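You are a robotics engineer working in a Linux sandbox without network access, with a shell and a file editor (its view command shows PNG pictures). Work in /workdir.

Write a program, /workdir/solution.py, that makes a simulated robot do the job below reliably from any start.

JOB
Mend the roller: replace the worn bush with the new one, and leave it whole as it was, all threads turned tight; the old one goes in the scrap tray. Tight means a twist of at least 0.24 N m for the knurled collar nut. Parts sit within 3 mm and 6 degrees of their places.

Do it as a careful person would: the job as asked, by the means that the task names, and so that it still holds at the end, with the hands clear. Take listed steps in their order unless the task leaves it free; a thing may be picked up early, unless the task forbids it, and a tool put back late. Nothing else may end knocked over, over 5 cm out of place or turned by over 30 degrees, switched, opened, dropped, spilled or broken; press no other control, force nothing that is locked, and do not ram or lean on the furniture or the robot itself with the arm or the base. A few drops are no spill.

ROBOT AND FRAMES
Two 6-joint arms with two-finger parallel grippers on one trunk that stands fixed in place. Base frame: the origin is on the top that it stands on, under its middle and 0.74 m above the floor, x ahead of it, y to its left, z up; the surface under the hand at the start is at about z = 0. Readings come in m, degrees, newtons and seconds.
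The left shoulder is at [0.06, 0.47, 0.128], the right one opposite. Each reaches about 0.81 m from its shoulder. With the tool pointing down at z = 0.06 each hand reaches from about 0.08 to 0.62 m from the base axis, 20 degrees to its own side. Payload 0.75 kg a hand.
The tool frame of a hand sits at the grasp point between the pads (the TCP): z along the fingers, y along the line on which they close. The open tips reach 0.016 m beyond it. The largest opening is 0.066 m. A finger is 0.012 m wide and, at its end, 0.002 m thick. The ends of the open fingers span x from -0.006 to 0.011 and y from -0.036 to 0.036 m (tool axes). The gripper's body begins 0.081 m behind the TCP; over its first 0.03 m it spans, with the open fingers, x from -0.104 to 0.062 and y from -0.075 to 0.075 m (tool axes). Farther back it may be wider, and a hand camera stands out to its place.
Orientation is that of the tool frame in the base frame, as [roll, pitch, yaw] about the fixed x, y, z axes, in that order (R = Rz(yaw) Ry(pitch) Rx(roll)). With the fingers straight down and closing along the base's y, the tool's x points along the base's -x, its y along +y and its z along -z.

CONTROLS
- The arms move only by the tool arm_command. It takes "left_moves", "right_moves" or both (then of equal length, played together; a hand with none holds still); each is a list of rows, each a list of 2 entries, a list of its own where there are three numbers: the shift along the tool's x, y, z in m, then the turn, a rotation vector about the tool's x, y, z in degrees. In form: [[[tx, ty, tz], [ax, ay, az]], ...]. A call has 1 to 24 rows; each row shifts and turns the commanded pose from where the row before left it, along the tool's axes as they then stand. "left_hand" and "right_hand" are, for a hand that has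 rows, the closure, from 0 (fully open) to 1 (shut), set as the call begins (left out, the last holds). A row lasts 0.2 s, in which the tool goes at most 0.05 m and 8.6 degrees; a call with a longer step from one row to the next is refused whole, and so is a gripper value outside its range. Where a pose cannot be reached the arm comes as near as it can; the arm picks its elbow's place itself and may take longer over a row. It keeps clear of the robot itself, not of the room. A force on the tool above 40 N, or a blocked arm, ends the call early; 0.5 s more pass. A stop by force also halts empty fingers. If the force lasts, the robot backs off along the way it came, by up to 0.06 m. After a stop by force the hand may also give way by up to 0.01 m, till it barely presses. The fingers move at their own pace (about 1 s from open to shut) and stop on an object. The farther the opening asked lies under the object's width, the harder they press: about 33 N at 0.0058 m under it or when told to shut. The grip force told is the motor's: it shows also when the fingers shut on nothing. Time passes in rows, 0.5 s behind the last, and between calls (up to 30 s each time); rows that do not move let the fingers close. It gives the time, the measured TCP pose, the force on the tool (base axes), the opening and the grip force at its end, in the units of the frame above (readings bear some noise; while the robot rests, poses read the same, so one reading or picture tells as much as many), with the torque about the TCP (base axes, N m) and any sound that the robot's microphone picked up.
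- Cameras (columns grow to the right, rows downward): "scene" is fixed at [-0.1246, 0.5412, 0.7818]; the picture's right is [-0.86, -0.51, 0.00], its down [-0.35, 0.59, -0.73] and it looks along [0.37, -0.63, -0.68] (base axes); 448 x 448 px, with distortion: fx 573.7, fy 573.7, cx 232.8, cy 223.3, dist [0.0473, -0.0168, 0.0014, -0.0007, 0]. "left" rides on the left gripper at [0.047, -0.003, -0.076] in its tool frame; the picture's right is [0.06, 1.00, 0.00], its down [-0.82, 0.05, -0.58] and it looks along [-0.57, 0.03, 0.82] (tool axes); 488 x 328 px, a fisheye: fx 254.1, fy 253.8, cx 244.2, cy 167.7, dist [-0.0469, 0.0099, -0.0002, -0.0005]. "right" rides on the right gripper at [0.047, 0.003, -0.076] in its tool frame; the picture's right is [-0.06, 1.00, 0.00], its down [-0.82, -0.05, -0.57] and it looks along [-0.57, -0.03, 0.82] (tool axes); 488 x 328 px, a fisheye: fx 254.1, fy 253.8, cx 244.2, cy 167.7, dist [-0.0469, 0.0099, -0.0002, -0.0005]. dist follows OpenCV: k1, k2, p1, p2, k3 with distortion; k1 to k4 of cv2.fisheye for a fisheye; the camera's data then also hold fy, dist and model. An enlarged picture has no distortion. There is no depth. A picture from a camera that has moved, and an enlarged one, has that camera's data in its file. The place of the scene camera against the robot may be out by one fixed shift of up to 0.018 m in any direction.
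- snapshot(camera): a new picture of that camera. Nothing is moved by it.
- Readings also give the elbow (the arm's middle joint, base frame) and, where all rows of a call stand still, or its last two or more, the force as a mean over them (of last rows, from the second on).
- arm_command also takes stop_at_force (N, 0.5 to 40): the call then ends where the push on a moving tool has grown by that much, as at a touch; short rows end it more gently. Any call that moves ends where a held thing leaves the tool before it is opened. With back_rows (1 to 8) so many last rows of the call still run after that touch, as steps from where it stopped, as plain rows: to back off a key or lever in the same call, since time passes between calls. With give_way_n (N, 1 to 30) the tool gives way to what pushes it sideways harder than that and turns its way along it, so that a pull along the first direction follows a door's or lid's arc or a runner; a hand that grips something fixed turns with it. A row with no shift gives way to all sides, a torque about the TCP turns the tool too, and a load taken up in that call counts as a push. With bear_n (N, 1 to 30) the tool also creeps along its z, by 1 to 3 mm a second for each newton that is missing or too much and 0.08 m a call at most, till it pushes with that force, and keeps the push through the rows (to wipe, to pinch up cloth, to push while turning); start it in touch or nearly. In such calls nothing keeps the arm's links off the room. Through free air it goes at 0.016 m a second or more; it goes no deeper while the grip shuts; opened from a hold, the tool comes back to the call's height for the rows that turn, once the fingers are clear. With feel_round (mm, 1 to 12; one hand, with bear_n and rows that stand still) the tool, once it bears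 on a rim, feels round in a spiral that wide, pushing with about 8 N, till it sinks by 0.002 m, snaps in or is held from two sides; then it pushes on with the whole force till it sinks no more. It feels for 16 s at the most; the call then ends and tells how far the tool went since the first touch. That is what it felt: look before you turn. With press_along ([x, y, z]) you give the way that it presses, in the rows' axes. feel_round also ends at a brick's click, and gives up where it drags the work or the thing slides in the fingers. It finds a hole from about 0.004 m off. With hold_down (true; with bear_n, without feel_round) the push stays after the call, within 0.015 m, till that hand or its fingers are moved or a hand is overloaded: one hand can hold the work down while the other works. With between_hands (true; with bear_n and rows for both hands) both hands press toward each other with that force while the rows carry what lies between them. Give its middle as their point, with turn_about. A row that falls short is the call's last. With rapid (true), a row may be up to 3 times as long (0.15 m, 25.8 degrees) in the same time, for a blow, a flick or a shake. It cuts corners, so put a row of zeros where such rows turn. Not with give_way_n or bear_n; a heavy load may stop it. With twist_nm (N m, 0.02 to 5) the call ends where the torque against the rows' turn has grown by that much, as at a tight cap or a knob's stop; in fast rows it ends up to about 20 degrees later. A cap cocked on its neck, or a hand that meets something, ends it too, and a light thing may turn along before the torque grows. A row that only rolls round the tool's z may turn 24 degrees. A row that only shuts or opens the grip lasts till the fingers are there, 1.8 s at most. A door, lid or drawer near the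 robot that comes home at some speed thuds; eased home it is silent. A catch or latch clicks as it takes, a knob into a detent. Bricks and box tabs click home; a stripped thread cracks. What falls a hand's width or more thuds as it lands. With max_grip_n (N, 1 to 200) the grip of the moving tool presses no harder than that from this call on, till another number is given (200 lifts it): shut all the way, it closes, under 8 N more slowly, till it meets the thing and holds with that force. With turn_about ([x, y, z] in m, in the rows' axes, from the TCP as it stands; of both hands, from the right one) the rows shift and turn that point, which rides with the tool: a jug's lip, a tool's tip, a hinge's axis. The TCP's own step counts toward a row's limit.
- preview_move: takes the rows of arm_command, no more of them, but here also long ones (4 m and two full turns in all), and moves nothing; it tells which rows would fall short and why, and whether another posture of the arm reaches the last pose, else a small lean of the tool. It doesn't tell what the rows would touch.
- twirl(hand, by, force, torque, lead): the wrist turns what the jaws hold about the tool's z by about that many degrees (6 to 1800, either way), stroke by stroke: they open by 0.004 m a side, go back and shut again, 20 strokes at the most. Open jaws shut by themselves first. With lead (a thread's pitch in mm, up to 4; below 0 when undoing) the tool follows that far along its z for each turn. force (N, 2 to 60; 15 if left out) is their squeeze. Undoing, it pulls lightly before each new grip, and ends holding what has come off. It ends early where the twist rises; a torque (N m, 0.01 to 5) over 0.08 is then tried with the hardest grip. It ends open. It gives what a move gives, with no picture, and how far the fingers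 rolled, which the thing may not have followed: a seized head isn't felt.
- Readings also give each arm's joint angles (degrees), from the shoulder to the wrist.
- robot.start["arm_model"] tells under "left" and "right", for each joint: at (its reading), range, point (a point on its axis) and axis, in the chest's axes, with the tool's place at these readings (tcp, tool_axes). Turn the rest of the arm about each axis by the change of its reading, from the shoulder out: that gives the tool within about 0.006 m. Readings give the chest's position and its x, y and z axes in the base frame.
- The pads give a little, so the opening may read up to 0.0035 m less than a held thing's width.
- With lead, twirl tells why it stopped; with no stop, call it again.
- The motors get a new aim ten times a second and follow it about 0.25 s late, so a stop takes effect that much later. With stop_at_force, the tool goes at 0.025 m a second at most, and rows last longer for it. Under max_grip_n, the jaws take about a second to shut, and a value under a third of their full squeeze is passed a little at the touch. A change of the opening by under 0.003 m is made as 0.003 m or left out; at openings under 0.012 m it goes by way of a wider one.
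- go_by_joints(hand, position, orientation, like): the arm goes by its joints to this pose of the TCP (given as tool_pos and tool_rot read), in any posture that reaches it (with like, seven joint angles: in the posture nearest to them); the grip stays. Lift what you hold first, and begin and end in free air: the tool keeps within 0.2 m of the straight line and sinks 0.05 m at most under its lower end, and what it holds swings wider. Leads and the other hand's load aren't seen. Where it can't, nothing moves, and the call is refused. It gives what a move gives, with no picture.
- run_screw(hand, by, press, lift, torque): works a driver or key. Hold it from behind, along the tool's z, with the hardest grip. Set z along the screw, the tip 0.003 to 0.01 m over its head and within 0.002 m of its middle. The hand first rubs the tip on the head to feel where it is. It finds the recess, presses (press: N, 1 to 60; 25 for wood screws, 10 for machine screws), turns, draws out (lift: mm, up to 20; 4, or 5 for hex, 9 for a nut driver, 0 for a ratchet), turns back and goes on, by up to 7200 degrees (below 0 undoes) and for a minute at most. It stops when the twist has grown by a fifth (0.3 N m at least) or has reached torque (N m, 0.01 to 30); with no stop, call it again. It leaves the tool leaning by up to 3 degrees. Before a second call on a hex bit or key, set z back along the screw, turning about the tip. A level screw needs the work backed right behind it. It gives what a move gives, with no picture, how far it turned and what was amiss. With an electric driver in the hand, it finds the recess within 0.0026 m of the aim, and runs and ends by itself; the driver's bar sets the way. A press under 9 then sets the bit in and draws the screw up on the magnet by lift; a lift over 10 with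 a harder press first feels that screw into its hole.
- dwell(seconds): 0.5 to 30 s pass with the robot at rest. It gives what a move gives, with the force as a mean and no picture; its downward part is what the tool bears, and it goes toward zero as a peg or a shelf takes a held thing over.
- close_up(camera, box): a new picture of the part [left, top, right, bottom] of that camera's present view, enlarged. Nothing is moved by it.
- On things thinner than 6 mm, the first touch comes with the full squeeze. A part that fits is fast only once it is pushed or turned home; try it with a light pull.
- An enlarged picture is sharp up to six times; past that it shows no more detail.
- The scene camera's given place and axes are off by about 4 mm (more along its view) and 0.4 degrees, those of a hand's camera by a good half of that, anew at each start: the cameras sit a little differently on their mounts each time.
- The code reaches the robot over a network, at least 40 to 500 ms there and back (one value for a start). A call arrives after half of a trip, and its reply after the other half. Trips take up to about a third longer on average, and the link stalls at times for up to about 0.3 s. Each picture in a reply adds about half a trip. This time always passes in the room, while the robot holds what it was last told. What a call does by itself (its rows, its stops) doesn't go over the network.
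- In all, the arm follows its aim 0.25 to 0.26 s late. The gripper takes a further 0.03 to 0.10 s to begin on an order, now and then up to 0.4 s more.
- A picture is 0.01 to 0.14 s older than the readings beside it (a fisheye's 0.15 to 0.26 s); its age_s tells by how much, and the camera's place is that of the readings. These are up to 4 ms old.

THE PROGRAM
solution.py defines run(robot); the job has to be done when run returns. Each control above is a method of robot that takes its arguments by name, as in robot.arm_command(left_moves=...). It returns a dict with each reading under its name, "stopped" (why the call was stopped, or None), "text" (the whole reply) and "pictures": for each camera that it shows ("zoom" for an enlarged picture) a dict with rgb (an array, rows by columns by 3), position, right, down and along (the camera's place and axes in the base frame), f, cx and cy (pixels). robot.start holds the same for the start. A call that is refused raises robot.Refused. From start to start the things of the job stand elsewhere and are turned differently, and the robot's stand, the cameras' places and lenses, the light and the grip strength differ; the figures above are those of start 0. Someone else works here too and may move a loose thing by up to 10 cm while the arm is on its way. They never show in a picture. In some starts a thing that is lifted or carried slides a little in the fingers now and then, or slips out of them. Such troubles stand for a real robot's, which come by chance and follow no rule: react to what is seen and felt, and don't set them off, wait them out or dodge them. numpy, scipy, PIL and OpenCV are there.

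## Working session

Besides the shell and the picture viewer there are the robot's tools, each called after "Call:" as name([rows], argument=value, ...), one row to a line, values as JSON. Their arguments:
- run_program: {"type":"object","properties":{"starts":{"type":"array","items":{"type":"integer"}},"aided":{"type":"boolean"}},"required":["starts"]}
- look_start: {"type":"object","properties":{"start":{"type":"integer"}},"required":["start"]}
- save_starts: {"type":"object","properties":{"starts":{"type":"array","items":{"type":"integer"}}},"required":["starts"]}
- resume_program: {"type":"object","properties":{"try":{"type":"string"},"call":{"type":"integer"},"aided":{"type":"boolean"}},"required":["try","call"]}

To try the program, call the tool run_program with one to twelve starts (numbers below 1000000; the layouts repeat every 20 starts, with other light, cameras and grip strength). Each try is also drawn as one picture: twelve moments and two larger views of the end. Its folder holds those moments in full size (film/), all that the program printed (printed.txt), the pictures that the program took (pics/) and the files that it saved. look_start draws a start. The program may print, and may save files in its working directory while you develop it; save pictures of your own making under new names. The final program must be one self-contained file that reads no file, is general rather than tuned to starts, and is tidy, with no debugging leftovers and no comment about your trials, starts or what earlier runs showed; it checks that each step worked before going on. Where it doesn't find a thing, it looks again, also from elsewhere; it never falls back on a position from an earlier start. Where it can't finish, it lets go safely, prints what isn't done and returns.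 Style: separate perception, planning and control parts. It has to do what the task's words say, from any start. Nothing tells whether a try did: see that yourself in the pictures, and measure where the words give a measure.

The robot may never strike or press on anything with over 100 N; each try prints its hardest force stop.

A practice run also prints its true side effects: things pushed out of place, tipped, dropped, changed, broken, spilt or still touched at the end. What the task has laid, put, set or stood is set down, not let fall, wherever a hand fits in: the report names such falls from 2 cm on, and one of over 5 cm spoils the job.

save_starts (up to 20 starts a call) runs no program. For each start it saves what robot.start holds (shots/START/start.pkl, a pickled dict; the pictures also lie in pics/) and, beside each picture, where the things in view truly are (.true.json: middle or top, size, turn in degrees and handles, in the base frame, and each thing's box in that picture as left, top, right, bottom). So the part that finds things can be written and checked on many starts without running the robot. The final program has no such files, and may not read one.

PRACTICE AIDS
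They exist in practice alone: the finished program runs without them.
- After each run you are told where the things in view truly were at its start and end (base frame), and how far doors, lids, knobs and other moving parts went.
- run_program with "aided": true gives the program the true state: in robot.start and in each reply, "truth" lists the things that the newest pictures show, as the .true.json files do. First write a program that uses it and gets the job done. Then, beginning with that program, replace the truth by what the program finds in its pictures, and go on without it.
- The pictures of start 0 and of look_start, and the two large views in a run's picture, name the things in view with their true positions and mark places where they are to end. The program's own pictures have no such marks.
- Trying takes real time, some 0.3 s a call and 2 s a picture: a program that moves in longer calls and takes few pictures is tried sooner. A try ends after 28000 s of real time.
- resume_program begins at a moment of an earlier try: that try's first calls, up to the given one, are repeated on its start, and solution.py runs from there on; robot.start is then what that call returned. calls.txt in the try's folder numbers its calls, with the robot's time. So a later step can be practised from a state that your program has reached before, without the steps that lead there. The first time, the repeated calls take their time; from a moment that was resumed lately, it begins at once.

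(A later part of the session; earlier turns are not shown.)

```bash
cd /workdir && sed -n 1,300p src/f_job.py
```

```text
# ---------------------------------------------------------------------------------------------
# Handling: seeing, planning and moving put together
# ---------------------------------------------------------------------------------------------

class Handler:
    """Looks about the bench, and takes loose parts up and sets them down."""

    def __init__(self, robot):
        self.robot = robot
        self.left, self.right = self.arms = [Arm(robot, side) for side in ("left", "right")]
        self.bench = self.scene_camera = None
        self.lost = {}
        self.fallen = set()

    # Looking

    def picture(self, camera):
        return View(self.robot.snapshot(camera=camera)["pictures"][camera])

    def look(self, arm):
        """A picture from the hand; the roller in it sharpens the arm's calibration, and a held part is measured."""
        view, calibration = self.picture(arm.side), arm.calibration
        q = arm.chain.joints(view.given @ inv(arm.given_mount), arm.q)
        first = calibration.sighted_at is None
        if first:
            calibration.mount = fit_mount(view, arm.given_mount, arm.opening)[0]
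        view.camera = calibration.eye()
        view.hide_fingers(view.camera, arm.opening)
        clear = view.clear.copy()
        if arm.part is not None:
            held, score = measure_held(view, arm.part, arm.held)
            arm.held = held if score > 0.8 * CLEAR else arm.held
            note("held", arm, score)
            view.hide(apply(arm.held, arm.part.hull(0.002)))
        camera, slopes = calibration.expect(q)
        freedom = np.linalg.cholesky(slopes @ calibration.cover @ slopes.T)
        solids = self.bench.stack_solids()
        fit = fit_edges(view, lambda eye: roller_edges(eye, solids), lambda x: inv(self.bench.roller) @ nudged(camera, freedom @ x),
                        np.ones(6), (12, 8, 5, 3, 2) if calibration.sightings else (30, 20, 14, 8, 5, 3, 2))
        if fit.share > 0.45 and fit.count > 25:
            calibration.learn(q, slopes, nudged(camera, freedom @ fit.x), freedom @ np.linalg.inv(fit.weight) @ freedom.T)
        view.camera, view.clear = calibration.camera(q), clear
        note("look", self, arm, view, camera, fit)
        return view

    def look_at(self, arm, target, yaw, height, aside=0.0):
        self.travel(arm, self.bench.lookout(arm.chain, target, yaw, height, arm.points(), aside))
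        return self.look(arm)

    def overview(self):
        """The fixed camera's picture, with both arms out of its way."""
        for arm in self.arms:
            self.rest(arm)
        view = self.picture("scene")
        view.camera = self.scene_camera
        return view

    def views_round(self, near):
        """Views from more and more places, beginning over the point where something was last known to be."""
        arm = self.arm_for(near, self.left)
        self.wake(arm)
        for yaw in (0, 110, -110):
            yield self.look_at(arm, near, yaw * DEG, 0.17)
        yield self.overview()
        for spot in sorted(grid((-0.15, 0.45), (-0.33, 0.33), 0.15) * [1, 1.1, 0] + [0, 0.03, 0], key=lambda p: distance(p, near)):
            if self.bench.from_leaflet(spot) > 0:
                arm = self.arm_for(spot, self.left if spot[1] > -0.05 else self.right)
                self.wake(arm)
                yield self.look_at(arm, spot, 0.0, 0.2)

    def wake(self, arm):
        """Let an arm that has hardly seen the roller learn where its hand is; gives the views that it took."""
        stands = [(-0.04, 0.3, 45), (0, 0.24, -60), (0, 0.22, 0), (-0.06, 0.19, 90), (0.03, 0.26, 20), (-0.03, 0.24, -30)]
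        views, side = [], np.sign(arm.chain.shoulder[1])
        for ahead, height, yaw in stands:
            if arm.calibration.sightings >= 4:
                return views
            views.append(self.look_at(arm, self.bench.on_pin(0) + [ahead, 0.04 * side, 0], -side * yaw * DEG, height))
        if arm.calibration.sightings < 2:
            raise Trouble(f"the {arm.side} hand's camera does not make out the roller")
        return views

    def survey(self):
        """Find the roller, and what else stands on the table."""
        for arm in self.arms:
            arm.go(pose(facing(0), arm.chain.within_reach(np.array([*arm.pose[:2, 3], max(0.31, arm.pose[2, 3])]))))
        for back in (0.0, 0.1, 0.2):
            for arm in self.arms:
                arm.go(arm.chain.moved(arm.rest_pose, arm.rest_pose[:3, 3] + [-back, np.sign(arm.rest_pose[1, 3]) * 1.5 * back, 0]))
            scene = self.picture("scene")
            roller, share = locate_roller(scene)
            if share > 0.4:
                break
        else:
            raise Trouble("the roller is not in sight")
        self.scene_camera = scene.camera
        self.bench = bench = Bench(roller, [arm.chain.shoulder for arm in self.arms])
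        views = [scene] + self.wake(self.left)
        bench.mast = apply(self.left.calibration.base(self.left.calibration.x), np.zeros(3)) * [1, 1, 0]
        leaflet, score = search_leaflet(views, (bench.from_roller(TABLE) > 0.01) & (TABLE[..., 0] > 0.1))
        note("leaflet", leaflet, score)
        if score > 0.3:
            bench.leaflet = leaflet
        if not self.spot_tray(views):
            self.find_tray(bench.on_pin(0) * [1, -1, 0])
        place, score = best_match(search_part(view, NEW_BUSH, bench) for view in views)
        note("bush", place, score)
        if score > CLEAR:
            bench.places[NEW_BUSH] = place
        else:
            self.lost[NEW_BUSH] = bench.on_pin(0) - [0, 0.15, 0]

    def spot_tray(self, views):
        """Note where the tray is, if one of the views shows it."""
        bench = self.bench
        free = (bench.from_roller(TABLE) > 0.01) & (bench.from_leaflet(TABLE) > 0.02)
        tray, score = best_match(search_tray(view, free) for view in views)
        note("tray", tray, score)
        if score > 0.45:
            bench.tray = tray
        return score > 0.45

    def find_tray(self, near):
        if not any(self.spot_tray([view]) for view in self.views_round(near)):
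            raise Trouble("the scrap tray is nowhere in sight")

    def spot(self, view, part):
        """Look for a loose part where it should be, and round about; tells whether it is still there."""
        bench = self.bench
        expected = bench.places.pop(part)
        place, score = refine_part(view, part, expected, 0.015)
        note("spot", part, place, score)
        if score < CLEAR:
            place, score = search_part(view, part, bench, part in self.fallen)
            note("search", part, place, score)
        if score < CLEAR:
            self.lost[part] = part.middle(expected)
            return False
        bench.places[part] = part.turned_up(place, UP)
        return distance(part.middle(place), part.middle(expected)) < 0.012

    # Moving about

    def arm_for(self, point, liked):
        """The liked arm if it reaches there, or else the one that reaches best."""
        spare = lambda arm: arm.chain.spare_reach(point * [1, 1, 0] + UP * 0.09)
        return liked if spare(liked) > 0 else max(self.arms, key=spare)

    def go_round(self, arm, goal):
        for stop in self.bench.way(arm.chain, arm.pose, goal, arm.points()):
            if arm.miss(stop) > 0.003:
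                arm.go(stop)

    def rest(self, arm):
        if arm.miss(arm.rest_pose) > 0.1:
            self.go_round(arm, arm.rest_pose)

    def travel(self, arm, goal):
        """Go round whatever is in the way to a pose, with the other hand out of the way."""
        self.rest(self.right if arm is self.left else self.left)
        self.go_round(arm, goal)

    def withdraw(self, arm, rise):
        """Raise the hand straight up, bring it upright and, if it is empty, open it wide."""
        arm.go(arm.chain.moved(arm.pose, arm.pose[:3, 3] + UP * rise), pace=0.01)
        if lean(arm.pose) > 0.2:
            arm.go(upright(arm.pose))
        if arm.part is None and arm.opening < WIDEST - 0.003:
            arm.grip(WIDEST)

    # Taking and setting down

    def seize(self, arm, part, place):
        """Shut the fingers on a part that is at this pose."""
        arm.grip(0)
        if not arm.grips(part):
            raise Trouble(f"the fingers missed the {part.name}")
        arm.part, arm.held = part, inv(arm.pose) @ place
        arm.held[1, 3] -= part.middle(arm.held)[1]

    def let_go(self, arm):
        arm.part = None
        arm.grip(min(arm.opening + 0.017, WIDEST))

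    def pick_up(self, arm, part):
        """Take a loose part, unless it turns out to be somewhere else."""
        bench = self.bench
        self.wake(arm)
        self.travel(arm, arm.chain.moved(upright(bench.grasp(arm.chain, part)), bench.grasp(arm.chain, part)[:3, 3] + UP * HOVER))
        if not self.spot(self.look(arm), part):
            return
        place, grasp = bench.places[part], bench.grasp(arm.chain, part)
        if arm.miss(upright(raised(grasp, HOVER))) > 0.025:
            self.travel(arm, upright(raised(grasp, HOVER)))
        if lean(grasp) > 0.1:
            arm.go(raised(grasp, HOVER))
        arm.settle(above(grasp, part.extent(place)[1] + 0.008), 0.002, grip=opening_for(part))
        arm.go(raised(grasp, 0.002), pace=0.006)
        arm.settle(grasp, 0.001, tries=4)
        self.seize(arm, part, place)
        del bench.places[part]
        self.withdraw(arm, HOVER)

    def lower_onto(self, arm, spot, yaw, deepest):
        """Stand the held part on a spot under the hand, let go and see that it stays."""
        part, bench = arm.part, self.bench
        there = lambda: setting(part, arm.held, spot, yaw)
        if lean(there()) > 0.2:
            arm.go(raised(there(), HOVER))
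        arm.settle(raised(there(), 0.025), 0.003)
        self.look(arm)
        arm.touch_down(there(), deepest)
        note("touch", arm.pose[2, 3] - there()[2, 3])
        place = arm.pose @ arm.held
        postures = [np.eye(3)] + part.toppled()
        R = max(postures, key=lambda R: abs(R[:, 2] @ place[:3, 2]) if part.reversible else R[:, 2] @ place[:3, 2])
        bench.places[part] = part.resting(bench.on_ground(part.middle(place)), R)
        self.let_go(arm)
        self.withdraw(arm, HOVER)
        self.spot(self.look(arm), part)

    def set_down(self, arm, taker, near, avoid=()):
        """Set the held part down on a bare spot near a point, where the taker can take it up again."""
        part, bench = arm.part, self.bench
        spot, yaw = bench.parking(arm.chain, part, arm.held, taker.chain, near, avoid)
        view = self.look_at(arm, spot, yaw, 0.13, aside=0.09)
        view.hide(apply(arm.pose @ arm.held, part.hull(0.003)))
        note("bare", view, spot, part)
        if not is_bare(view, spot, part.radius + 0.012):
            bench.unusable.append(spot)
            return
        self.travel(arm, above(upright(raised(setting(part, arm.held, spot, yaw), HOVER)), HOVER))
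        self.lower_onto(arm, spot, yaw, 0.012)


# ---------------------------------------------------------------------------------------------
# The job
# ---------------------------------------------------------------------------------------------

ASKED_TWIST, AIMED_TWIST = 0.24, 0.40  # N m beyond the wrist's own friction


class Job(Handler):
    """Mends the roller, working out each next step from where the parts are."""

    def __init__(self, robot):
        super().__init__(robot)
        self.home = set()
        self.scrapped = False
        self.handover = None

    # On the pin

    def pin_heading(self, part):
        at = lambda yaw: holding(part, raised(self.bench.roller, part.seat), yaw)
        return heading(self.bench.best_heading(self.left.chain, at, opening_for(part), ["pin"])[0])

    def see_on_pin(self, view, part):
        """Note how the part sits on the pin, if the view shows it there."""
        bench = self.bench
        place, score = find_on_pin(view, part, bench.roller, part.seat - 0.002, PIN_TOP + 0.002)
        if score < SURE:
            place, score = best_match([(place, score + 0.03), recognise(view, part, raised(bench.roller, part.mouths[-1]), 0.01)])
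        note("height", part, place, score)
        if score > CLEAR:
            bench.stack[part] = place
        return score > CLEAR

    def look_on_pin(self, part):
        """The height of a part's foot on the pin."""
        if not self.see_on_pin(self.look(self.left), part):
            self.bench.stack.pop(part, None)
            self.lost[part] = self.bench.on_pin(0)
            raise Trouble(f"the {part.name} is not to be seen on the pin")
        return self.bench.stack[part][2, 3]

    def reach_round(self, part, yaw):
        """Bring the open fingers round the uppermost part on the pin."""
        arm = self.left
        grasp = holding(part, self.bench.stack[part], yaw)
        clear = above(grasp, PIN_TOP + 0.02)
        self.travel(arm, clear)
        self.look(arm)
        arm.settle(clear, 0.002, grip=opening_for(part))
        arm.go(raised(grasp, 0.004), pace=0.008)
        arm.settle(grasp, 0.0012, tries=3)

    def grip_on_pin(self, part, yaw):
        self.left.settle(holding(part, self.bench.stack[part], yaw), 0.0009, tries=4)
        self.seize(self.left, part, self.bench.stack[part])

    def lift_off(self, part):
        """Draw the held part up off the pin."""
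        arm = self.left
        del self.bench.stack[part]
        self.home.discard(part)
        start = arm.pose
        for extra in (0.0, 0.005, 0.01):
```

```bash
cd /workdir && sed -n 300,580p src/f_job.py; cat dev/note.py dev/mk.sh dev/sum.py dev/n.sh dev/ed.py
```

```text
        for extra in (0.0, 0.005, 0.01):
            arm.go(raised(start, PIN_TOP + 0.012 + extra - (start @ arm.held)[2, 3]), pace=0.006, free=False)
            self.look(arm)
            if (arm.pose @ arm.held)[2, 3] > PIN_TOP + 0.005:
                return
        self.bench.stack[part] = arm.pose @ arm.held
        raise Trouble(f"the {part.name} does not come off")

    def take_off(self, part):
        yaw = self.pin_heading(part)
        self.reach_round(part, yaw)
        self.look(self.left)
        self.grip_on_pin(part, yaw)
        self.lift_off(part)

    def comes_up(self):
        """Whether the gripped part follows a light pull."""
        arm = self.left
        start = arm.pose
        for rise, least in ((0.004, 0.0008), (0.007, 0.003)):
            arm.go(raised(start, rise), pace=0.004, free=False)
            if arm.pose[2, 3] - start[2, 3] < least:
                arm.go(start, free=False)
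                return False
        return True

    def unscrew(self):
        arm = self.left
        first, last = self.bench.stroke(arm.chain)
        self.reach_round(NUT, first)
        for _ in range(int(12 * 2 * np.pi / (last - first))):
            height = self.look_on_pin(NUT) + PITCH * (last - first) / (2 * np.pi)
            self.grip_on_pin(NUT, first)
            arm.roll(last - first)
            if height > THREAD_TOP - 0.0005 and self.comes_up():
                return self.lift_off(NUT)
            self.let_go(arm)
            arm.roll(first - last)
        raise Trouble("the nut does not come off")

    def enter(self, at, mouth, depth):
        """Line the held part up over a close fit and lower it that far in; at(height) is the hand's pose for it."""
        arm = self.left
        for attempt in range(8):
            aside = pose(p=0.0012 * np.array([np.cos(2.4 * attempt), np.sin(2.4 * attempt), 0]) * (attempt > 1))
            arm.go(aside @ at(mouth + 0.006), pace=0.006, free=False)
            self.look(arm)
            arm.settle(aside @ at(mouth + 0.003), 0.0007)
            arm.go(aside @ at(mouth - depth), pace=0.002, free=False)
            note("entered", arm, aside @ at(mouth - depth))
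            if arm.pose[2, 3] < at(mouth - depth)[2, 3] + 0.0035:
                return
        raise Trouble(f"the {arm.part.name} does not go on the pin")

    def slide_on(self, part, yaw, rest):
        """Lower the held part down the pin till it stands, which should be with its foot at the height rest."""
        arm = self.left
        at = lambda height: threading(part, arm.held, self.bench.on_pin(height), yaw)
        self.travel(arm, at(PIN_TOP + 0.02))
        self.look(arm)
        arm.settle(at(PIN_TOP + 0.008), 0.0015)
        for mouth in part.mouths:
            self.enter(at, mouth, min(0.007, mouth - rest))
        arm.touch_down(at(rest), 0.006)
        note("seat", arm, at(rest))
        if arm.pose[2, 3] > at(rest)[2, 3] + 0.008:
            raise Trouble(f"the {part.name} sticks on the pin")

    def press_home(self):
        """Push the held cap down till it snaps on."""
        arm = self.left
        start = arm.pose
        for depth in np.arange(1, 3.6, 0.5) * arm.give:
            if "snap" in arm.sounds or arm.force[2] > 30:
                break
            arm.go(raised(start, -depth), pace=0.002, free=False)
        note("cap", arm)
        if "snap" not in arm.sounds and self.comes_up():
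            raise Trouble("the cap does not snap on")

    def put_on(self, part):
        """Put the held part on the pin, and see that it sits as it should."""
        arm = self.left
        arm.sounds = ""
        if part is NUT:
            self.slide_on(NUT, self.bench.stroke(arm.chain)[1], THREAD_TOP)
        else:
            self.slide_on(part, self.pin_heading(part), part.seat)
        if part is CAP:
            self.press_home()
        self.bench.stack[part] = felt = part.turned_up(arm.pose @ arm.held, UP)
        self.let_go(arm)
        self.withdraw(arm, 0.15 - arm.pose[2, 3])
        if min(self.look_on_pin(part), felt[2, 3]) < part.seat + 0.003 and part is not NUT:
            self.home.add(part)

    def tighten(self, friction):
        """Turn the gripped nut on in small steps; gives the greatest twist that it took."""
        arm, most = self.left, 0.0
        for _ in range(20):
            arm.roll(-2.5 * DEG, 1.25 * DEG)
            most = max(most, arm.twist - friction)
            note("twist", arm)
            if most > AIMED_TWIST or abs(arm.chain.roll(arm.pose)) > MOST_ROLL + 5 * DEG:
                break
        return most

    def screw_on(self):
        """Run the nut down its thread, stroke by stroke, and turn it tight."""
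        arm = self.left
        last, first = self.bench.stroke(arm.chain)
        stroke, drag, firm, jams = first - last - 15 * DEG, [], 0, 0
        self.reach_round(NUT, first)
        for _ in range(int(14 * 2 * np.pi / stroke)):
            height, start = self.look_on_pin(NUT), arm.q[5]
            self.grip_on_pin(NUT, first)
            arm.go(raised(arm.pose, -0.002), free=False)
            ending = height - PITCH * stroke / (2 * np.pi) < NUT.seat + 0.002
            if not firm and arm.roll(-stroke, (6 if ending else 15) * DEG, twist_nm=0.15):
                drag.append(arm.twist)
                note("twist", arm)
            elif ending:
                twist = self.tighten(np.median(drag) if len(drag) > 2 else 0.06)
                firm = firm + 1 if twist > ASKED_TWIST + 0.03 else 0
                if twist > AIMED_TWIST or firm > 2:
                    self.home.add(NUT)
            else:
                jams += 1
            self.let_go(arm)
            if NUT in self.home or jams > 2:
                break
            arm.roll((start - arm.q[5]) * arm.chain.roll_sense)
        self.withdraw(arm, 0.15 - arm.pose[2, 3])
        if NUT not in self.home:
            self.unscrew()
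        elif self.look_on_pin(NUT) > NUT.seat + 0.004:
            self.home.remove(NUT)
            raise Trouble("the nut is tight above its seat")

    # The tray

    def scrap(self, arm):
        """Set the held bush down in the tray, unless the tray turns out to be somewhere else."""
        bench = self.bench
        spot = bench.on_ground(bench.tray[:3, 3])
        at = lambda yaw: setting(WORN_BUSH, arm.held, spot, yaw)
        yaw = heading(bench.best_heading(arm.chain, at, opening_for(WORN_BUSH), [])[0])
        if not self.spot_tray([self.look_at(arm, spot, yaw, 0.17, aside=0.07)]):
            self.find_tray(spot)
        elif distance(bench.tray[:3, 3], spot) < 0.015:
            self.travel(arm, upright(raised(at(yaw), HOVER)))
            self.lower_onto(arm, spot, yaw, 0.015)

    # The order of work

    def deliver(self, arm):
        """Take the held part to where it is wanted next."""
        part, bench = arm.part, self.bench
        if part is WORN_BUSH and self.arm_for(bench.tray[:3, 3], arm) is arm:
            self.scrap(arm)
        elif part is WORN_BUSH or arm is self.right:
            self.set_down(arm, self.right if arm is self.left else self.left, self.handover)
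        elif WORN_BUSH in bench.stack:
            self.set_down(arm, arm, bench.on_pin(0) + [-0.1, 0.06, 0], [self.handover])
        elif abs(righting(part, arm.held)) > 18 * DEG:
            self.set_down(arm, arm, arm.pose[:3, 3])
        else:
            self.put_on(part)

    def find(self, part):
        """Look for a part that is not where it was, on the pin and all over the table."""
        bench, near = self.bench, self.lost[part]
        comes_next = part in (AS_FOUND[len(bench.stack) % 5], MENDED[len(bench.stack) % 5])
        if comes_next and part in self.fallen and distance(near, bench.on_pin(0)) < 0.2:
            view = self.look_at(self.left, bench.on_pin(0), 0.0, 0.16)
            if self.see_on_pin(view, part):
                del self.lost[part]
                if part not in (NUT, CAP) and bench.stack[part][2, 3] < part.seat + 0.004:
                    self.home.add(part)
                return
        for view in self.views_round(near):
            place, score = search_part(view, part, bench, part in self.fallen)
            note("search", part, place, score)
            if score > CLEAR:
                bench.places[part] = part.turned_up(place, UP)
                del self.lost[part]
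                return
        self.fallen.add(part)
        raise Trouble(f"the {part.name} is nowhere in sight")

    def advance(self):
        """Do the next step; tells whether there was one."""
        bench = self.bench
        holder = next((arm for arm in self.arms if arm.part is not None), None)
        top = next(reversed(bench.stack), None)
        worn = bench.places.get(WORN_BUSH)
        if holder is not None:
            self.deliver(holder)
        elif self.lost:
            self.find(next(iter(self.lost)))
        elif WORN_BUSH in bench.stack:
            self.unscrew() if top is NUT else self.take_off(top)
        elif not bench.in_tray(WORN_BUSH.middle(worn)):
            self.pick_up(self.arm_for(worn[:3, 3], self.arm_for(bench.tray[:3, 3], self.right)), WORN_BUSH)
        elif top is not None and top not in self.home:
            self.screw_on() if top is NUT else self.take_off(top)
        elif top is not CAP:
            part = MENDED[len(bench.stack)]
            self.pick_up(self.arm_for(bench.places[part][:3, 3], self.left), part)
        else:
            return False
        return True

    def recover(self, trouble):
        """Strike a dropped part off the books, and get the hands clear."""
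        bench = self.bench
        if isinstance(trouble, Slip):
            note("slip", self, trouble)
            bench.stack.pop(trouble.part, None)
            self.fallen.add(trouble.part)
            self.lost[trouble.part] = trouble.near
        for arm in self.arms:
            if arm.part is None or arm.part in bench.stack:
                self.let_go(arm)
            self.withdraw(arm, max(0.16 - arm.pose[2, 3], 0))

    def undone(self):
        """What is left of the job."""
        if self.bench is None:
            return ["everything"]
        worn = self.bench.places.get(WORN_BUSH)
        scrapped = worn is not None and self.bench.in_tray(WORN_BUSH.middle(worn))
        return ["scrapping the worn bush"] * (not scrapped) + [f"fitting the {part.name}" for part in MENDED if part not in self.home]

    def mend(self):
        self.survey()
        pin = self.bench.on_pin(0)
        self.handover = self.bench.free_spots(WORN_BUSH, [arm.chain for arm in self.arms], pin)[0]
        trouble, troubles = None, 0
        for _ in range(70):
            try:
                if trouble is not None:
                    self.recover(trouble)
                    trouble = None
                if not self.advance():
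                    return
            except Trouble as error:
                print(f"Trouble: {error}.")
                note("TROUBLE", error)
                trouble, troubles = error, troubles + 1
                if troubles > 12:
                    raise

    def finish(self):
        """Leave the hands empty and clear of everything."""
        for arm in self.arms:
            if arm.part is not None and arm.part not in self.bench.stack:
                for _ in range(5):
                    if arm.part is not None:
                        self.set_down(arm, arm, arm.pose[:3, 3])
            elif arm.part is not None:
                self.let_go(arm)
            if arm.pose[2, 3] < 0.15:
                self.withdraw(arm, 0.16 - arm.pose[2, 3])
            self.rest(arm)


def run(robot):
    job = Job(robot)
    for step in (job.mend, job.finish):
        try:
            step()
        except Trouble as trouble:
            print(f"Stopped: {trouble}.")
    left = job.undone()
    print("Not done: " + ", ".join(left) + "." if left else "The roller is mended and the worn bush is in the scrap tray.")


import pickle,traceback,time as _time
np.set_printoptions(suppress=True,precision=1,linewidth=200)
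LOG=[];LINES=[]
def say(*a): LINES.append(' '.join(str(x) for x in a))
def _truth(arm,name):
    t=[x for x in arm.reply.get('truth',[]) if name.split()[-1] in x['name'].split() and (name.split()[-1]!='bush' or x['name']==name) and (name!='thrust collar' or x['name']==name)]
    return [(x['centre'],x['tilt']) for x in t[:1]]
def note(kind,*a):
    if kind=='look':
        job,arm,view,camera,fit=a;cal=arm.calibration;g=gap(camera@inv(cal.eye()),view.camera@inv(cal.eye()))
        say('  look',len(LOG),arm.side,'t',arm.reply['time'],'fix',g[:3]*1000,round(fit.share,2),fit.count,'at',(inv(job.bench.roller)@arm.pose)[:3,3]*1000,round(wrap(heading(arm.pose))/DEG))
        LOG.append(dict(pic=job.robot.last_picture,camera=view.camera,eye=cal.eye(),tool=view.camera@inv(cal.eye()),opening=arm.opening,roller=job.bench.roller,part=arm.part and arm.part.name,held=arm.held,side=arm.side,truth=job.robot.last_truth,places={p.name:T for p,T in job.bench.places.items()},stack=[p.name for p in job.bench.stack],tray=job.bench.tray,leaflet=job.bench.leaflet,mast=job.bench.mast))
    elif kind=='held': arm=a[0];say('  held',arm.part.name,arm.held[:3,3]*1000,arm.held[:2,2]/DEG,round(a[1],2),arm.opening)
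    elif kind in('leaflet','tray','bush'): say(kind,None if a[0] is None else (a[0][:3,3]*1000,round(np.degrees(np.arctan2(a[0][1,0],a[0][0,0])))),round(a[1],2))
    elif kind in('spot','search','height'): say('  '+kind,a[0].name,None if a[1] is None else (a[1][:3,3]*1000,a[1][:3,2]) if a[1][2,2]<.99 else a[1][:3,3]*1000,round(a[2],2))
    elif kind in('mouth','entered','seat'): g=gap(a[1],a[0].pose);say('  '+kind,g[:3]*1000,g[3:]/DEG,a[0].force)
    elif kind=='roll': arm=a[0];say('  roll',round((arm.q[5]-a[1])/DEG,1),arm.reply[arm.side+'_torque'],arm.force,round(arm.pose[2,3]*1000,1),arm.reply['stopped'])
    elif kind=='slip':
        job,tr=a;part=tr.part;r2=job.robot.snapshot(camera='scene');r=job.robot.snapshot(camera='left')
        f=lambda r:[(x['centre'],x.get('tilt')) for x in r.get('truth',[]) if x['name'].endswith(part.name)][:1]
        m='SLIP %s near %s truth %s'%(part.name,tr.near*1000,f(r) or f(r2));say(m);print(m)
    elif kind=='push': say('  push depth %.1f lag %.1f moved %.1f F %.1f give %.1f'%(a[0]*1e3,a[1]*1e3,a[2]*1e3,a[3],a[4]*1e3))
    elif kind=='twist': say('  twist',round(a[0].q[5]/DEG,1),a[0].twist,round(a[0].force[2]))
    elif kind=='bare':
        view,spot,part=a;radius=part.radius+.012;sh=grid((-radius,radius),(-radius,radius),0.003);px=view.project(spot+sh[np.linalg.norm(sh,axis=1)<radius])
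        say('  bare',spot*1000,'seen %.2f other %.2f'%(view.shows(px).mean(),np.mean(view.shows(px)&~is_wood(view.sample(px,view.tints)))))
    elif kind=='cap': say('  cap',a[0].force,a[0].sounds)
    elif kind=='touch': say('  touch',round(a[0]*1000,1))
    elif kind=='roller': say('roller',round(a[0],2),round(a[1].share,2),a[1].count)
    else: say(kind,*a)
class Spy:
    def __init__(s,robot): s.r=robot;s.start=robot.start;s.Refused=robot.Refused;s.n=0;s.last_truth=None
    def __getattr__(s,name):
        def call(**kw):
            r=getattr(s.r,name)(**kw);s.n+=1
            if name=='snapshot':
                s.last_picture=r['pictures'][kw['camera']];s.last_truth=r.get('truth')
                if kw['camera']=='scene': SCENES.append(s.last_picture)
            extra=[l for l in r['text'].split('\n') if not l.startswith(('left','right','chest','time','stops so far')) and l.strip()] if name!='snapshot' else []
            if extra: say('  !',s.n,name,extra)
            return r
        return call
SCENES=[]
def _wrap(name):
    f=getattr(Job,name)
    def g(self,*a,**k):
        say(name,*[getattr(x,'name',getattr(x,'side',x*1000 if isinstance(x,np.ndarray) and x.ndim==1 else '')) for x in a],'call',self.robot.n);return f(self,*a,**k)
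    setattr(Job,name,g)
for _n in ('set_down','pick_up','take_off','unscrew','put_on','screw_on','scrap','find','recover'):
    if hasattr(Job,_n): _wrap(_n)
_run=run
def run(robot):
    t=_time.process_time()
    try: _run(Spy(robot))
    except BaseException as e:
        say(traceback.format_exc());print('FAILED',repr(e)[:300])
    t0=[(x['name'],x['centre'][:2],x['yaw']) for x in robot.start.get('truth',[]) if 'centre' in x and x['name'] in('roller leaflet','scrap tray')];say('truth',t0)
    pickle.dump((LOG,SCENES),open('log.pkl','wb'));open('notes.txt','w').write('\n'.join(LINES)+'\n')
    print('cpu',round(_time.process_time()-t),'pics',len(LOG))
#!/bin/sh
cd /workdir && cat src/[a-f]_*.py dev/note.py > solution.py && python3 -c "import solution"
import sys,re,glob,os
for d in sorted(glob.glob('/workdir/runs/%s_start*'%sys.argv[1]),key=lambda d:int(d.split('start')[-1])):
    if not os.path.exists(d+'/notes.txt'): continue
    L=open(d+'/notes.txt').read().split('\n')
    tw=[float(l.split()[2]) for l in L if l.startswith('  twist')]
    F=[float(l.split()[8]) for l in L if l.startswith('  push')]
    sc=[float(l.split()[-1]) for l in L if l.startswith(('  spot','  height'))]
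    se=[(l.split()[1],l.split()[-1]) for l in L if l.startswith('  search')]
    ent=sum(l.startswith('  entered') for l in L)
    bare=[l.split()[-1] for l in L if l.startswith('  bare') and float(l.split()[-1])>0.03]
    lf=[l for l in L if l.startswith('leaflet')];tr=[l for l in L if l.startswith('truth')]
    cap=[l.split(']')[1].strip() for l in L if l.startswith('  cap')]
    print(os.path.basename(d),'tw',tw[-4:],'Fmax',max(F or [0]),'minscore',sorted(sc)[:2],'entered',ent,cap,'bare',bare,'search',se[:8])
    if len(sys.argv)>2: print('    ',lf[0][8:],re.findall(r"'roller leaflet', (.*?)\)",tr[0])[:1])
    for l in L:
        if l.startswith('  !') and not re.search(r"heard: (pop|snap)'\]|torque grew",l): print('     ',l[:130])
#!/bin/sh
# dev/n.sh run from to : notes without looks
grep -v "^  look\|^  File\|^    " /workdir/runs/$1/notes.txt | sed -n "/$2/,/${3:-NEVER}/p" | cut -c1-${W:-150}
import os;os.chdir('/workdir')
def sub(f,a,b,n=1):
    s=open(f).read(); assert s.count(a)>=1,(f,a); open(f,'w').write(s.replace(a,b,n))
def cut(f,a,b,new):
    s=open(f).read(); i=s.index(a); j=s.index(b,i) if b else len(s); open(f,'w').write(s[:i]+new+s[j:])
A='src/a_base.py';B='src/b_shapes.py';C='src/c_view.py';E='src/e_arm.py';D='src/d_plan.py';F='src/f_job.py';N='dev/note.py'
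```

```bash
cd /workdir && cat src/c_view.py
```

```text
# ---------------------------------------------------------------------------------------------
# Perception
# ---------------------------------------------------------------------------------------------

CLEAR, SURE = 0.42, 0.6  # how well a part's outlines must match for it to count as seen, and as beyond doubt


class View:
    """A picture with its lens and the pose that the robot gives for its camera."""

    def __init__(self, picture):
        self.rgb = np.asarray(picture["rgb"], np.float32)
        self.height, self.width = self.rgb.shape[:2]
        self.focal = np.array([picture["f"], picture.get("fy", picture["f"])])
        self.centre = np.array([picture["cx"], picture["cy"]])
        self.dist = np.asarray(picture.get("dist", np.zeros(5)), float)
        self.fisheye = picture.get("model") == "fisheye"
        self.given = pose(from_axes([picture[k] for k in ("right", "down", "along")]), picture["position"])
        self.camera = self.given
        self.grains = {}
        self.clear = np.zeros((self.height, self.width), np.uint8)
        self.clear[2:-2, 2:-2] = 1
        if self.fisheye:
            v, u = np.indices(self.clear.shape)
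            self.clear[np.hypot(u - self.centre[0], v - self.centre[1]) > 0.505 * self.width] = 0

    def project(self, points, camera=None):
        x, y, z = np.moveaxis(apply(inv(self.camera if camera is None else camera), points), -1, 0)
        k = self.dist
        if self.fisheye:
            r = np.maximum(np.hypot(x, y), 1e-9)
            t = np.minimum(np.arctan2(r, z), 1.7)
            g = t * (1 + t**2 * (k[0] + t**2 * (k[1] + t**2 * (k[2] + t**2 * k[3])))) / r
            a, b = x * g, y * g
        else:
            a, b = x / np.maximum(z, 1e-3), y / np.maximum(z, 1e-3)
            r2 = np.minimum(a * a + b * b, 1.5)
            g = 1 + r2 * (k[0] + r2 * (k[1] + r2 * k[4]))
            a, b = (a * g + 2 * k[2] * a * b + k[3] * (r2 + 2 * a * a),
                    b * g + k[2] * (r2 + 2 * b * b) + 2 * k[3] * a * b)
        return np.stack([a, b], -1) * self.focal + self.centre

    def shows(self, pixels):
        u, v = np.moveaxis(np.round(np.clip(pixels, 0, [self.width - 1, self.height - 1])).astype(int), -1, 0)
        return self.clear[v, u] > 0

    def sample(self, pixels, layer=None):
        flat = np.clip(pixels, -9, 9999).reshape(-1, 2).astype(np.float32)
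        pad = -len(flat) % 512
        grid = np.vstack([flat, np.zeros((pad, 2), np.float32)]).reshape(-1, 512, 2)
        image = self.rgb if layer is None else layer
        out = cv2.remap(image, grid, None, cv2.INTER_LINEAR, borderMode=cv2.BORDER_REPLICATE)
        return out.reshape((-1,) + image.shape[2:])[:len(flat)].reshape(pixels.shape[:-1] + image.shape[2:])

    def outline(self, corners, camera=None):
        """The picture's polygon round a convex body."""
        t = np.linspace(0, 1, 7)[:, None, None, None]
        dense = (corners[:, None] * t + corners[None] * (1 - t)).reshape(-1, 3)
        return cv2.convexHull(np.round(self.project(dense, camera)).astype(np.int32))

    @cached_property
    def tints(self):
        """Colour ratios against those of the wooden top, which takes out the light and the colour cast."""
        ratios = colour_ratios(cv2.GaussianBlur(self.rgb, (0, 0), 0.8))
        red, yellow, light = np.moveaxis(ratios, -1, 0)
        woody = (self.clear > 0) & (red > 0.06) & (red < 0.42) & (yellow > 0.2) & (yellow < 0.75) & (light > 4.5)
        return ratios - (np.median(ratios[woody], 0) if woody.sum() > 300 else np.float32([0.2, 0.42, 5.2]))

    def grain(self, blur):
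        """The direction of the edges at each pixel, as a vector of doubled angle that is 1 long at a clear edge."""
        if blur not in self.grains:
            logs = cv2.GaussianBlur(np.log(self.rgb + 25), (0, 0), 0.7)
            du, dv = (cv2.Sobel(logs, -1, *order, scale=1 / 8) for order in ((1, 0), (0, 1)))
            doubled = np.stack([np.sum(du * du - dv * dv, -1), np.sum(2 * du * dv, -1)], -1)
            doubled /= np.sum(du * du + dv * dv, -1)[..., None] + 0.025**2
            self.grains[blur] = cv2.GaussianBlur(doubled, (0, 0), blur)
        return self.grains[blur]

    def hide(self, corners, camera=None):
        cv2.fillConvexPoly(self.clear, self.outline(corners, camera), 0)

    def hide_fingers(self, mount, opening):
        for side in (1, -1):
            self.hide((FINGER_HULL + [0, opening / 2, 0]) * [1, side, 1], mount)


# Points on a model's edges: place, direction along the edge, the way out of the body across it,
# and the colour change expected on going out (zeros: any change).
Edges = namedtuple("Edges", "points along outward change")


def join(*sets):
    return Edges(*(np.concatenate(column) for column in zip(*sets)))


def pick(edges, chosen):
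    return Edges(*(column[chosen] for column in edges))


def ring(centre, radius, count, change):
    angle = np.arange(count) * 2 * np.pi / count
    out = np.c_[np.cos(angle), np.sin(angle), np.zeros(count)]
    return Edges(centre + radius * out, np.cross(UP, out), out, np.tile(np.asarray(change, float), (count, 1)))


def line(a, b, outward, count, change, span=(0.03, 0.97)):
    a, b = np.asarray(a, float), np.asarray(b, float)
    t = np.linspace(*span, count)[:, None]
    return Edges(a + (b - a) * t, *(np.tile(np.asarray(v, float), (count, 1)) for v in (unit(b - a), outward, change)))


def behind(eye, points, cylinders):
    """Which points are hidden from the eye by upright cylinders (x, y, radius, low, high)."""
    d = points - eye
    a = np.maximum(d[:, 0] ** 2 + d[:, 1] ** 2, 1e-12)
    dz = np.where(np.abs(d[:, 2]) < 1e-9, 1e-9, d[:, 2])
    hidden = np.zeros(len(points), bool)
    for x, y, radius, low, high in cylinders:
        off = eye[:2] - (x, y)
        b = d[:, :2] @ off
        square = b * b - a * (off @ off - radius**2)
        root = np.sqrt(np.maximum(square, 0))
        ends = np.sort([(low - eye[2]) / dz, (high - eye[2]) / dz], axis=0)
        first = np.maximum(np.maximum((-b - root) / a, ends[0]), 0)
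        hidden |= (square > 0) & (first < np.minimum(np.minimum((-b + root) / a, ends[1]), 0.995))
    return hidden


def edge_normals(view, edges, camera):
    pixels = view.project(edges.points, camera)
    along = view.project(edges.points + 1e-4 * edges.along, camera) - pixels
    normal = unit(np.c_[along[:, 1], -along[:, 0]])
    out = view.project(edges.points + 1e-4 * edges.outward, camera) - pixels
    return pixels, normal * np.where(np.sum(normal * out, 1) < 0, -1, 1)[:, None]


def edge_profiles(view, pixels, normal, change, reach):
    """How strongly the picture changes, in the expected way, at offsets along each normal."""
    offsets = np.arange(-reach - 1.5, reach + 1.51, 0.5)
    across = pixels[:, None] + offsets[None, :, None] * normal[:, None]
    sideways = normal[:, None, ::-1] * [-1, 1]
    colour = sum(view.sample(across + k * sideways) for k in (-1, 0, 1)) / 3
    slope = (colour[:, 4:] - colour[:, :-4] + colour[:, 3:-1] - colour[:, 1:-3]) / 3
    signed = np.einsum("nmc,nc->nm", slope, change)
    return offsets[2:-2], np.where(change.any(1)[:, None], signed, np.linalg.norm(slope, axis=2))


def seek_edges(view, edges, camera, reach, least=7.0):
    """For each model point, the nearest strong edge across it: which were found, where, and their normals."""
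    pixels, normal = edge_normals(view, edges, camera)
    offsets, strength = edge_profiles(view, pixels, normal, edges.change, reach)
    best = np.argmax((strength * np.exp(-0.5 * (offsets / (1.2 * reach)) ** 2))[:, 1:-1], 1) + 1
    before, peak, after = (strength[np.arange(len(best)), best + k] for k in (-1, 0, 1))
    shift = offsets[best] + 0.5 * np.clip(0.5 * (before - after) / np.minimum(before - 2 * peak + after, -1e-6), -1, 1)
    found = (peak >= np.maximum(before, after)) & (peak > least)
    return found, (pixels + shift[:, None] * normal)[found], normal[found]


Fit = namedtuple("Fit", "x share count weight")


def fit_edges(view, edges_for, camera_at, spread, reaches, x=None, masked=True, least=7.0):
    """Fit the parameters x of camera_at(x), the camera's pose in a model's frame, to the model's edges.

    spread is how far each parameter may be expected to lie from zero. The fit's share tells how many of
    the visible model points lie on an edge of the picture, its weight how well x is pinned down.
    """
    spread = np.asarray(spread, float)
    x = np.zeros(len(spread)) if x is None else x
    for reach in reaches:
        camera = camera_at(x)
        edges = edges_for(camera[:3, 3])
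        if masked:
            edges = pick(edges, view.shows(view.project(edges.points, camera)))
        if len(edges.points) < 8:
            return Fit(x, 0.0, 0, np.diag(spread**-2.0))
        found, pixels, normal = seek_edges(view, edges, camera, reach, least)
        points, scale = edges.points[found], max(0.4, reach / 5)

        def misfit(y):
            return np.r_[np.sum((view.project(points, camera_at(y)) - pixels) * normal, 1), 2 * scale * y / spread]

        x, weight = robust_fit(misfit, x, scale, prior=len(x), rounds=2)
    good = int(np.sum(np.abs(misfit(x)[:len(points)]) < 0.8))
    return Fit(x, good / len(edges.points), good, weight / (2 * scale) ** 2)


def fit_mount(view, given, opening):
    """The hand camera's true pose in its tool frame, from where the fingers show in its picture."""
    tip, heel, back, inner = FINGER_CORNERS + [0, opening / 2, 0]
    sets = []
    for side in (1, -1):
        flip = np.array([1, side, 1])
        sets += [line(tip * flip, back * flip, [1, 0, 1], 16, BRIGHTER, (0.08, 0.8)),
                 line(tip * flip, heel * flip, [0, -side, 0], 8, BRIGHTER, (0.2, 0.8)),
                 line(heel * flip, inner * flip, [0, -side, 0], 16, BRIGHTER, (0.08, 0.95))]
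    edges = join(*sets)
    spread = [0.0025] * 3 + [0.2 * DEG] * 3
    fit = fit_edges(view, lambda eye: edges, lambda x: nudged(given, x), spread, (16, 12, 8, 5, 3, 2), masked=False)
    return nudged(given, fit.x), fit.share


def colour_ratios(rgb):
    """log(R/G), log(G/B) and log brightness."""
    logs = np.log(np.asarray(rgb, np.float32) + 6)
    return np.stack([logs[..., 0] - logs[..., 1], logs[..., 1] - logs[..., 2], logs[..., :2].mean(-1)], -1)


def is_orange(tint):
    red, yellow, light = np.moveaxis(tint, -1, 0)
    return (red > 0.3) & (red < 1.15) & (yellow + 0.42 > 0.35 * (red + 0.2)) & (yellow < 0.2 + 0.75 * red) & (light > -1.2)


def roller_solids(stack):
    solids = [(0, DISC_Y, DISC_RADIUS - 0.001, 0, DISC_RIM - 0.001), (0, DIE_Y, DIE_RADIUS - 0.001, 0, DIE_RIM - 0.001)]
    return solids + [(0, 0, radius, 0, top) for radius, top in stack]


def roller_edges(eye, stack):
    """The roller's outlines that can be seen from the eye, in the roller's frame."""
    corners = [(PLATE_HALF, PLATE_Y[0]), (PLATE_HALF, PLATE_Y[1]), (-PLATE_HALF, PLATE_Y[1]), (-PLATE_HALF, PLATE_Y[0])]
    sets = []
    for a, b, out in zip(corners, corners[1:] + corners[:1], ([1, 0, 0], [0, 1, 0], [-1, 0, 0], [0, -1, 0])):
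        z = PLATE_RIM if np.dot(out[:2], eye[:2] - a) < 0 else PLATE_FOOT
        sets.append(line([*a, z], [*b, z], out, 45, LESS_RED))
    for rim in (ring([0, DISC_Y, DISC_RIM], DISC_RADIUS, 140, WARMER), ring([0, DIE_Y, DIE_RIM], DIE_RADIUS, 70, BRIGHTER)):
        sets.append(pick(rim, np.sum(rim.outward * (eye - rim.points), 1) < 0))
    edges = join(*sets)
    return pick(edges, ~behind(eye, edges.points, roller_solids(stack)))


def is_red(tint):
    red, yellow, _ = np.moveaxis(tint, -1, 0)
    return (red > 0.45) & (yellow + 0.42 < 0.1 + 0.4 * red)


def is_white(tint):
    red, yellow, light = np.moveaxis(tint, -1, 0)
    return (red < -0.04) & (red > -0.25) & (yellow < -0.12) & (light > -0.55)


def is_wood(tint):
    red, yellow, light = np.moveaxis(tint, -1, 0)
    return (np.abs(red - 0.02) < 0.09) & (np.abs(yellow - 0.02) < 0.13) & (light > -0.7)


CELL = 0.005
TABLE = np.stack(np.meshgrid(np.arange(-0.35, 0.75, CELL), np.arange(-0.6, 0.7, CELL), [0.0], indexing="ij"), -1)[:, :, 0]


def from_above(view, layer, height):
    """A layer of the picture laid out on the table's grid at some height; zero where nothing shows."""
    pixels = view.project(TABLE + np.multiply.outer(height, UP))
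    return (view.sample(pixels, layer.astype(np.float32)) * view.shows(pixels)).astype(np.float32)


def match_pattern(plan, pattern, yaws, allowed=True):
    """Where on the table, and how turned, pattern(x, y) matches the plan best, and how well (1 at best)."""
    u, v = np.meshgrid(*[np.arange(-48, 49) * CELL] * 2, indexing="ij")
    best = (None, -np.inf)
    for yaw in yaws:
        weights = pattern(np.cos(yaw) * u + np.sin(yaw) * v, np.cos(yaw) * v - np.sin(yaw) * u)
        weights = (weights / weights[weights > 0].sum()).astype(np.float32)
        score = np.where(allowed, cv2.filter2D(plan, -1, weights, borderType=cv2.BORDER_CONSTANT), -1)
        at = np.unravel_index(np.argmax(score), score.shape)
        if score[at] > best[1]:
            best = (pose(turn(UP * yaw), TABLE[at]), float(score[at]))
    return best


def search_plate(view):
    """The roller's two possible rough poses from the orange of its plate, and how well that matches."""
    def pattern(x, y):
        outside = np.maximum(np.abs(x) - PLATE_HALF, np.abs(y) - (PLATE_Y[1] - DISC_Y))
        return np.where((outside < 0) & (np.hypot(x, y) > DISC_RADIUS), 1.0, np.where(outside < 0.025, -0.7, 0.0))

    middle, score = match_pattern(from_above(view, is_orange(view.tints), 0.02), pattern, np.arange(-90, 90, 6) * DEG)
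    return [middle @ pose(turn(UP * flip)) @ pose(p=[0, -DISC_Y, 0]) for flip in (0, np.pi)], score


def search_tray(view, allowed):
    """The pose of the red tray's middle, and how well it matches."""
    def pattern(x, y):
        outside = np.maximum(np.abs(x) - TRAY_HALF[0], np.abs(y) - TRAY_HALF[1])
        return np.where(outside < 0, 1.0, np.where(outside < 0.03, -0.4, 0.0))

    plan = from_above(view, is_red(view.tints) - 1.0 * is_wood(view.tints), 0.8 * TRAY_RIM)
    rough, score = match_pattern(plan, pattern, np.arange(0, 180, 9) * DEG, allowed)
    corners = [[*(np.array(signs) * TRAY_HALF), TRAY_RIM] for signs in ((1, -1), (1, 1), (-1, 1), (-1, -1))]
    rim = join(*(line(a, b, unit(np.add(a, b) * [1, 1, 0]), 25, LESS_RED, (0.1, 0.9)) for a, b in zip(corners, corners[1:] + corners[:1])))
    tray = lambda x: nudged(rough, np.r_[x[:2], 0, 0, 0, x[2]])
    fit = fit_edges(view, lambda eye: rim, lambda x: inv(tray(x)) @ view.camera, [0.008, 0.008, 5 * DEG], (12, 8, 4, 2))
    return (tray(fit.x) if fit.share > 0.4 else rough), score


def search_leaflet(views, allowed):
    """The pose of the middle of the leaflet's foot, x away from the robot, and how well it matches."""
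    def pattern(x, y):
        board = (x > 0) & (x < 0.035) & (np.abs(y) < LEAFLET_HALF)
        return np.where(board, 1.0, np.where((x > -0.025) & (x < 0.02) & (np.abs(y) < LEAFLET_HALF + 0.04), -1.0, 0.0))

    plans = np.array([from_above(view, is_white(view.tints) - 1.0 * is_wood(view.tints), 0.0) for view in views])
    plan = np.where(plans.min(0) < -0.5, -0.6, 0.6 * plans.max(0)).astype(np.float32)
    return match_pattern(plan, pattern, np.arange(-45, 46, 3) * DEG, allowed)


def part_edges(part, eye):
    """The rims and side outlines of a part that can be seen from the eye, in the part's frame."""
    sets = [ring([0, 0, z], r, int(2400 * r) + 16, ANY) for r, z in np.vstack([part.outer, part.inner]) if r > 0]
    distance, bearing = np.hypot(*eye[:2]), np.arctan2(eye[1], eye[0])
    for (r, low), (next_r, high) in zip(part.outer, part.outer[1:]):
        if r == next_r and r < distance:
            for angle in bearing + np.arccos(r / distance) * np.array([1, -1]):
                out = np.array([np.cos(angle), np.sin(angle), 0])
                sets.append(line(r * out + UP * low, r * out + UP * high, out, int(400 * (high - low)) + 1, ANY, (0.1, 0.9)))
    edges = join(*sets)
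    steps = np.geomspace(0.0003, 0.06, 24)[:, None, None]
    return pick(edges, ~part.contains(edges.points + steps * unit(eye - edges.points)).any(0))


def match_part(view, part, guess, shifts, blur):
    """The shift of the guessed pose at which the part's outlines follow the picture's best, and how well."""
    camera = inv(guess) @ view.camera
    edges = part_edges(part, camera[:3, 3])
    normal = edge_normals(view, edges, camera)[1]
    wanted = np.c_[normal[:, 0] ** 2 - normal[:, 1] ** 2, 2 * normal[:, 0] * normal[:, 1]]
    pixels = view.project(apply(guess, edges.points) + shifts[:, None])
    seen = view.shows(pixels)
    agreement = np.sum(view.sample(pixels, view.grain(blur)) * wanted, -1) * seen
    score = agreement.sum(1) / np.maximum(seen.sum(1), 0.7 * len(wanted))
    return pose(p=shifts[np.argmax(score)]) @ guess, float(score.max())


def fit_part(view, part, guess, freedom):
    """Fit a part's pose closely; the columns of freedom are the nudges by which it may be off."""
    fit = fit_edges(view, lambda eye: part_edges(part, eye), lambda x: inv(nudged(guess, freedom @ x)) @ view.camera,
                    np.ones(freedom.shape[1]), (3, 2, 1.5), least=4.0)
    return match_part(view, part, nudged(guess, freedom @ fit.x), np.zeros((1, 3)), 0.7)


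def part_tint(view, part, place):
    """The usual tint of the part's surface where the view shows it."""
    eye = (inv(place) @ view.camera)[:3, 3]
    wall = (part.outer[-1, 0] + part.inner[-1, 0]) / 2
    rings = [(wall, part.height), (wall, 0)] + [(np.interp(z, *part.outer.T[::-1]), z) for z in part.height * np.array([0.6])]
    points = np.vstack([ring([0, 0, z], r, 40, ANY).points for r, z in rings])
    pixels = view.project(apply(place, points))
    seen = view.shows(pixels) & ~part.contains(points + 0.001 * unit(eye - points))
    return np.median(view.sample(pixels[seen], view.tints), 0) if seen.sum() > 5 else np.full(3, np.nan)


def locate_roller(view):
    """The roller's pose and how well it fits a fixed camera's view, whose own pose is corrected to agree with it."""
    stack = [(SLEEVE.radius, NUT.seat), (NUT.radius, CAP.seat)]
    candidates, score = search_plate(view)
    fits = []
    for roller in candidates:
        camera_at = lambda x, roller=roller: inv(nudged(roller, np.r_[x[:2], 0, 0, 0, x[2]])) @ nudged(view.given, x[3:])
        spread = [0.02, 0.02, 5 * DEG] + [0.008] * 3 + [0.4 * DEG] * 3
        fits.append((fit_edges(view, lambda eye: roller_edges(eye, stack), camera_at, spread, (12, 8, 5, 3, 2)), roller))
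    fit, roller = max(fits, key=lambda pair: pair[0].share)
    note("roller", score, fit)
    view.camera = nudged(view.given, fit.x[3:])
    return nudged(roller, np.r_[fit.x[:2], 0, 0, 0, fit.x[2]]), fit.share


def has_tint(tint, part):
    return np.all((tint > part.tint[0]) & (tint < part.tint[1]), -1)


def refine_part(view, part, guess, span, step=0.0015):
    """The pose of a part that rests within span of the guess, and how well its outlines match."""
    place = match_part(view, part, guess, grid((-span, span), (-span, span), step), 1.2)[0]
    return fit_part(view, part, place, np.diag([0.002, 0.002, 0.0005, 0, 0, 6 * DEG * lean(guess)])[:, [0, 1, 2, 5]])


def recognise(view, part, guess, span):
    """Like refine_part, but the match counts half unless the colour is the part's too."""
    place, score = refine_part(view, part, guess, span)
    return place, score * (1.0 if has_tint(part_tint(view, part, place), part) else 0.5)


def best_match(matches):
    return max(matches, key=lambda match: match[1], default=(None, 0.0))


def search_part(view, part, bench, fallen=False):
    """Search the whole view for a part that stands on the table or, if it has fallen, rests anywhere and anyhow."""
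    ground = bench.ground(TABLE)
    alike = from_above(view, has_tint(view.tints, part) & ~is_wood(view.tints), ground + part.height / 2)
    blobs = cv2.GaussianBlur(alike, (0, 0), 0.6 * part.radius / CELL) - cv2.GaussianBlur(alike, (0, 0), 1.8 * part.radius / CELL)
    surface = TABLE + np.multiply.outer(ground, UP)
    vacant = bench.room(surface + UP * 0.008, [part, "tray"]) > 0.003
    peaks = (blobs == cv2.dilate(blobs, np.ones((7, 7)))) & (blobs > 0.03) & vacant
    spots = surface[peaks][np.argsort(-blobs[peaks])[:6]]
    found = best_match(recognise(view, part, pose(p=spot), 0.018) for spot in spots)
    if found[1] > SURE or not fallen:
        return found
    tiles = (vacant & (ground > 0) & view.shows(view.project(surface)))[::6, ::6]
    shifts = grid((-0.018, 0.018), (-0.018, 0.018), 0.003)
    rough = [match_part(view, part, part.resting(spot, R), shifts, 2.0)
             for spot in np.vstack([spots, surface[::6, ::6][tiles]]) for R in [np.eye(3)] + part.toppled()]
    likely = [place for place, _ in sorted(rough, key=lambda match: -match[1])[:12]]
    grounded = [part.resting(bench.on_ground(part.middle(place)), place[:3, :3]) for place in likely]
    return best_match([found] + [recognise(view, part, place, 0.006) for place in grounded])


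def find_on_pin(view, part, roller, lowest, highest):
    """The pose of a part whose foot is between two heights on the pin, and how well it matches."""
    return match_part(view, part, raised(roller, lowest), grid((0, 0), (0, highest - lowest), 0.0005, (0, 2)), 1.0)


def measure_held(view, part, guess):
    """A held part's pose in the tool frame, where it may have slid or swung between the fingers."""
    matches = []
    for slide, swing in ((0.006, 12), (0.014, 32)):
        shifts = grid((-slide, slide), (-slide, slide + 0.006), 0.001, (0, 2))
        rough = [match_part(view, part, nudged(guess, np.r_[0, 0, 0, 0, tilt * DEG, 0]), shifts, 1.2) for tilt in range(-swing, swing + 1, 4)]
        best = max(rough, key=lambda match: match[1] - 8 * np.linalg.norm(gap(guess, match[0]) * [1, 1, 1, 0.02, 0.02, 0]))[0]
        matches.append(fit_part(view, part, best, np.diag([0.002, 0.001, 0.002, 0.3 * DEG, 3 * DEG, 0.3 * DEG])))
        if matches[-1][1] > CLEAR:
            break
    return best_match(matches)


def is_bare(view, spot, radius):
    """Whether the view shows nothing but the table's wood round a spot."""
    shifts = grid((-radius, radius), (-radius, radius), 0.003)
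    pixels = view.project(spot + shifts[np.linalg.norm(shifts, axis=1) < radius])
    return np.mean(view.shows(pixels) & ~is_wood(view.sample(pixels, view.tints))) < 0.2
```

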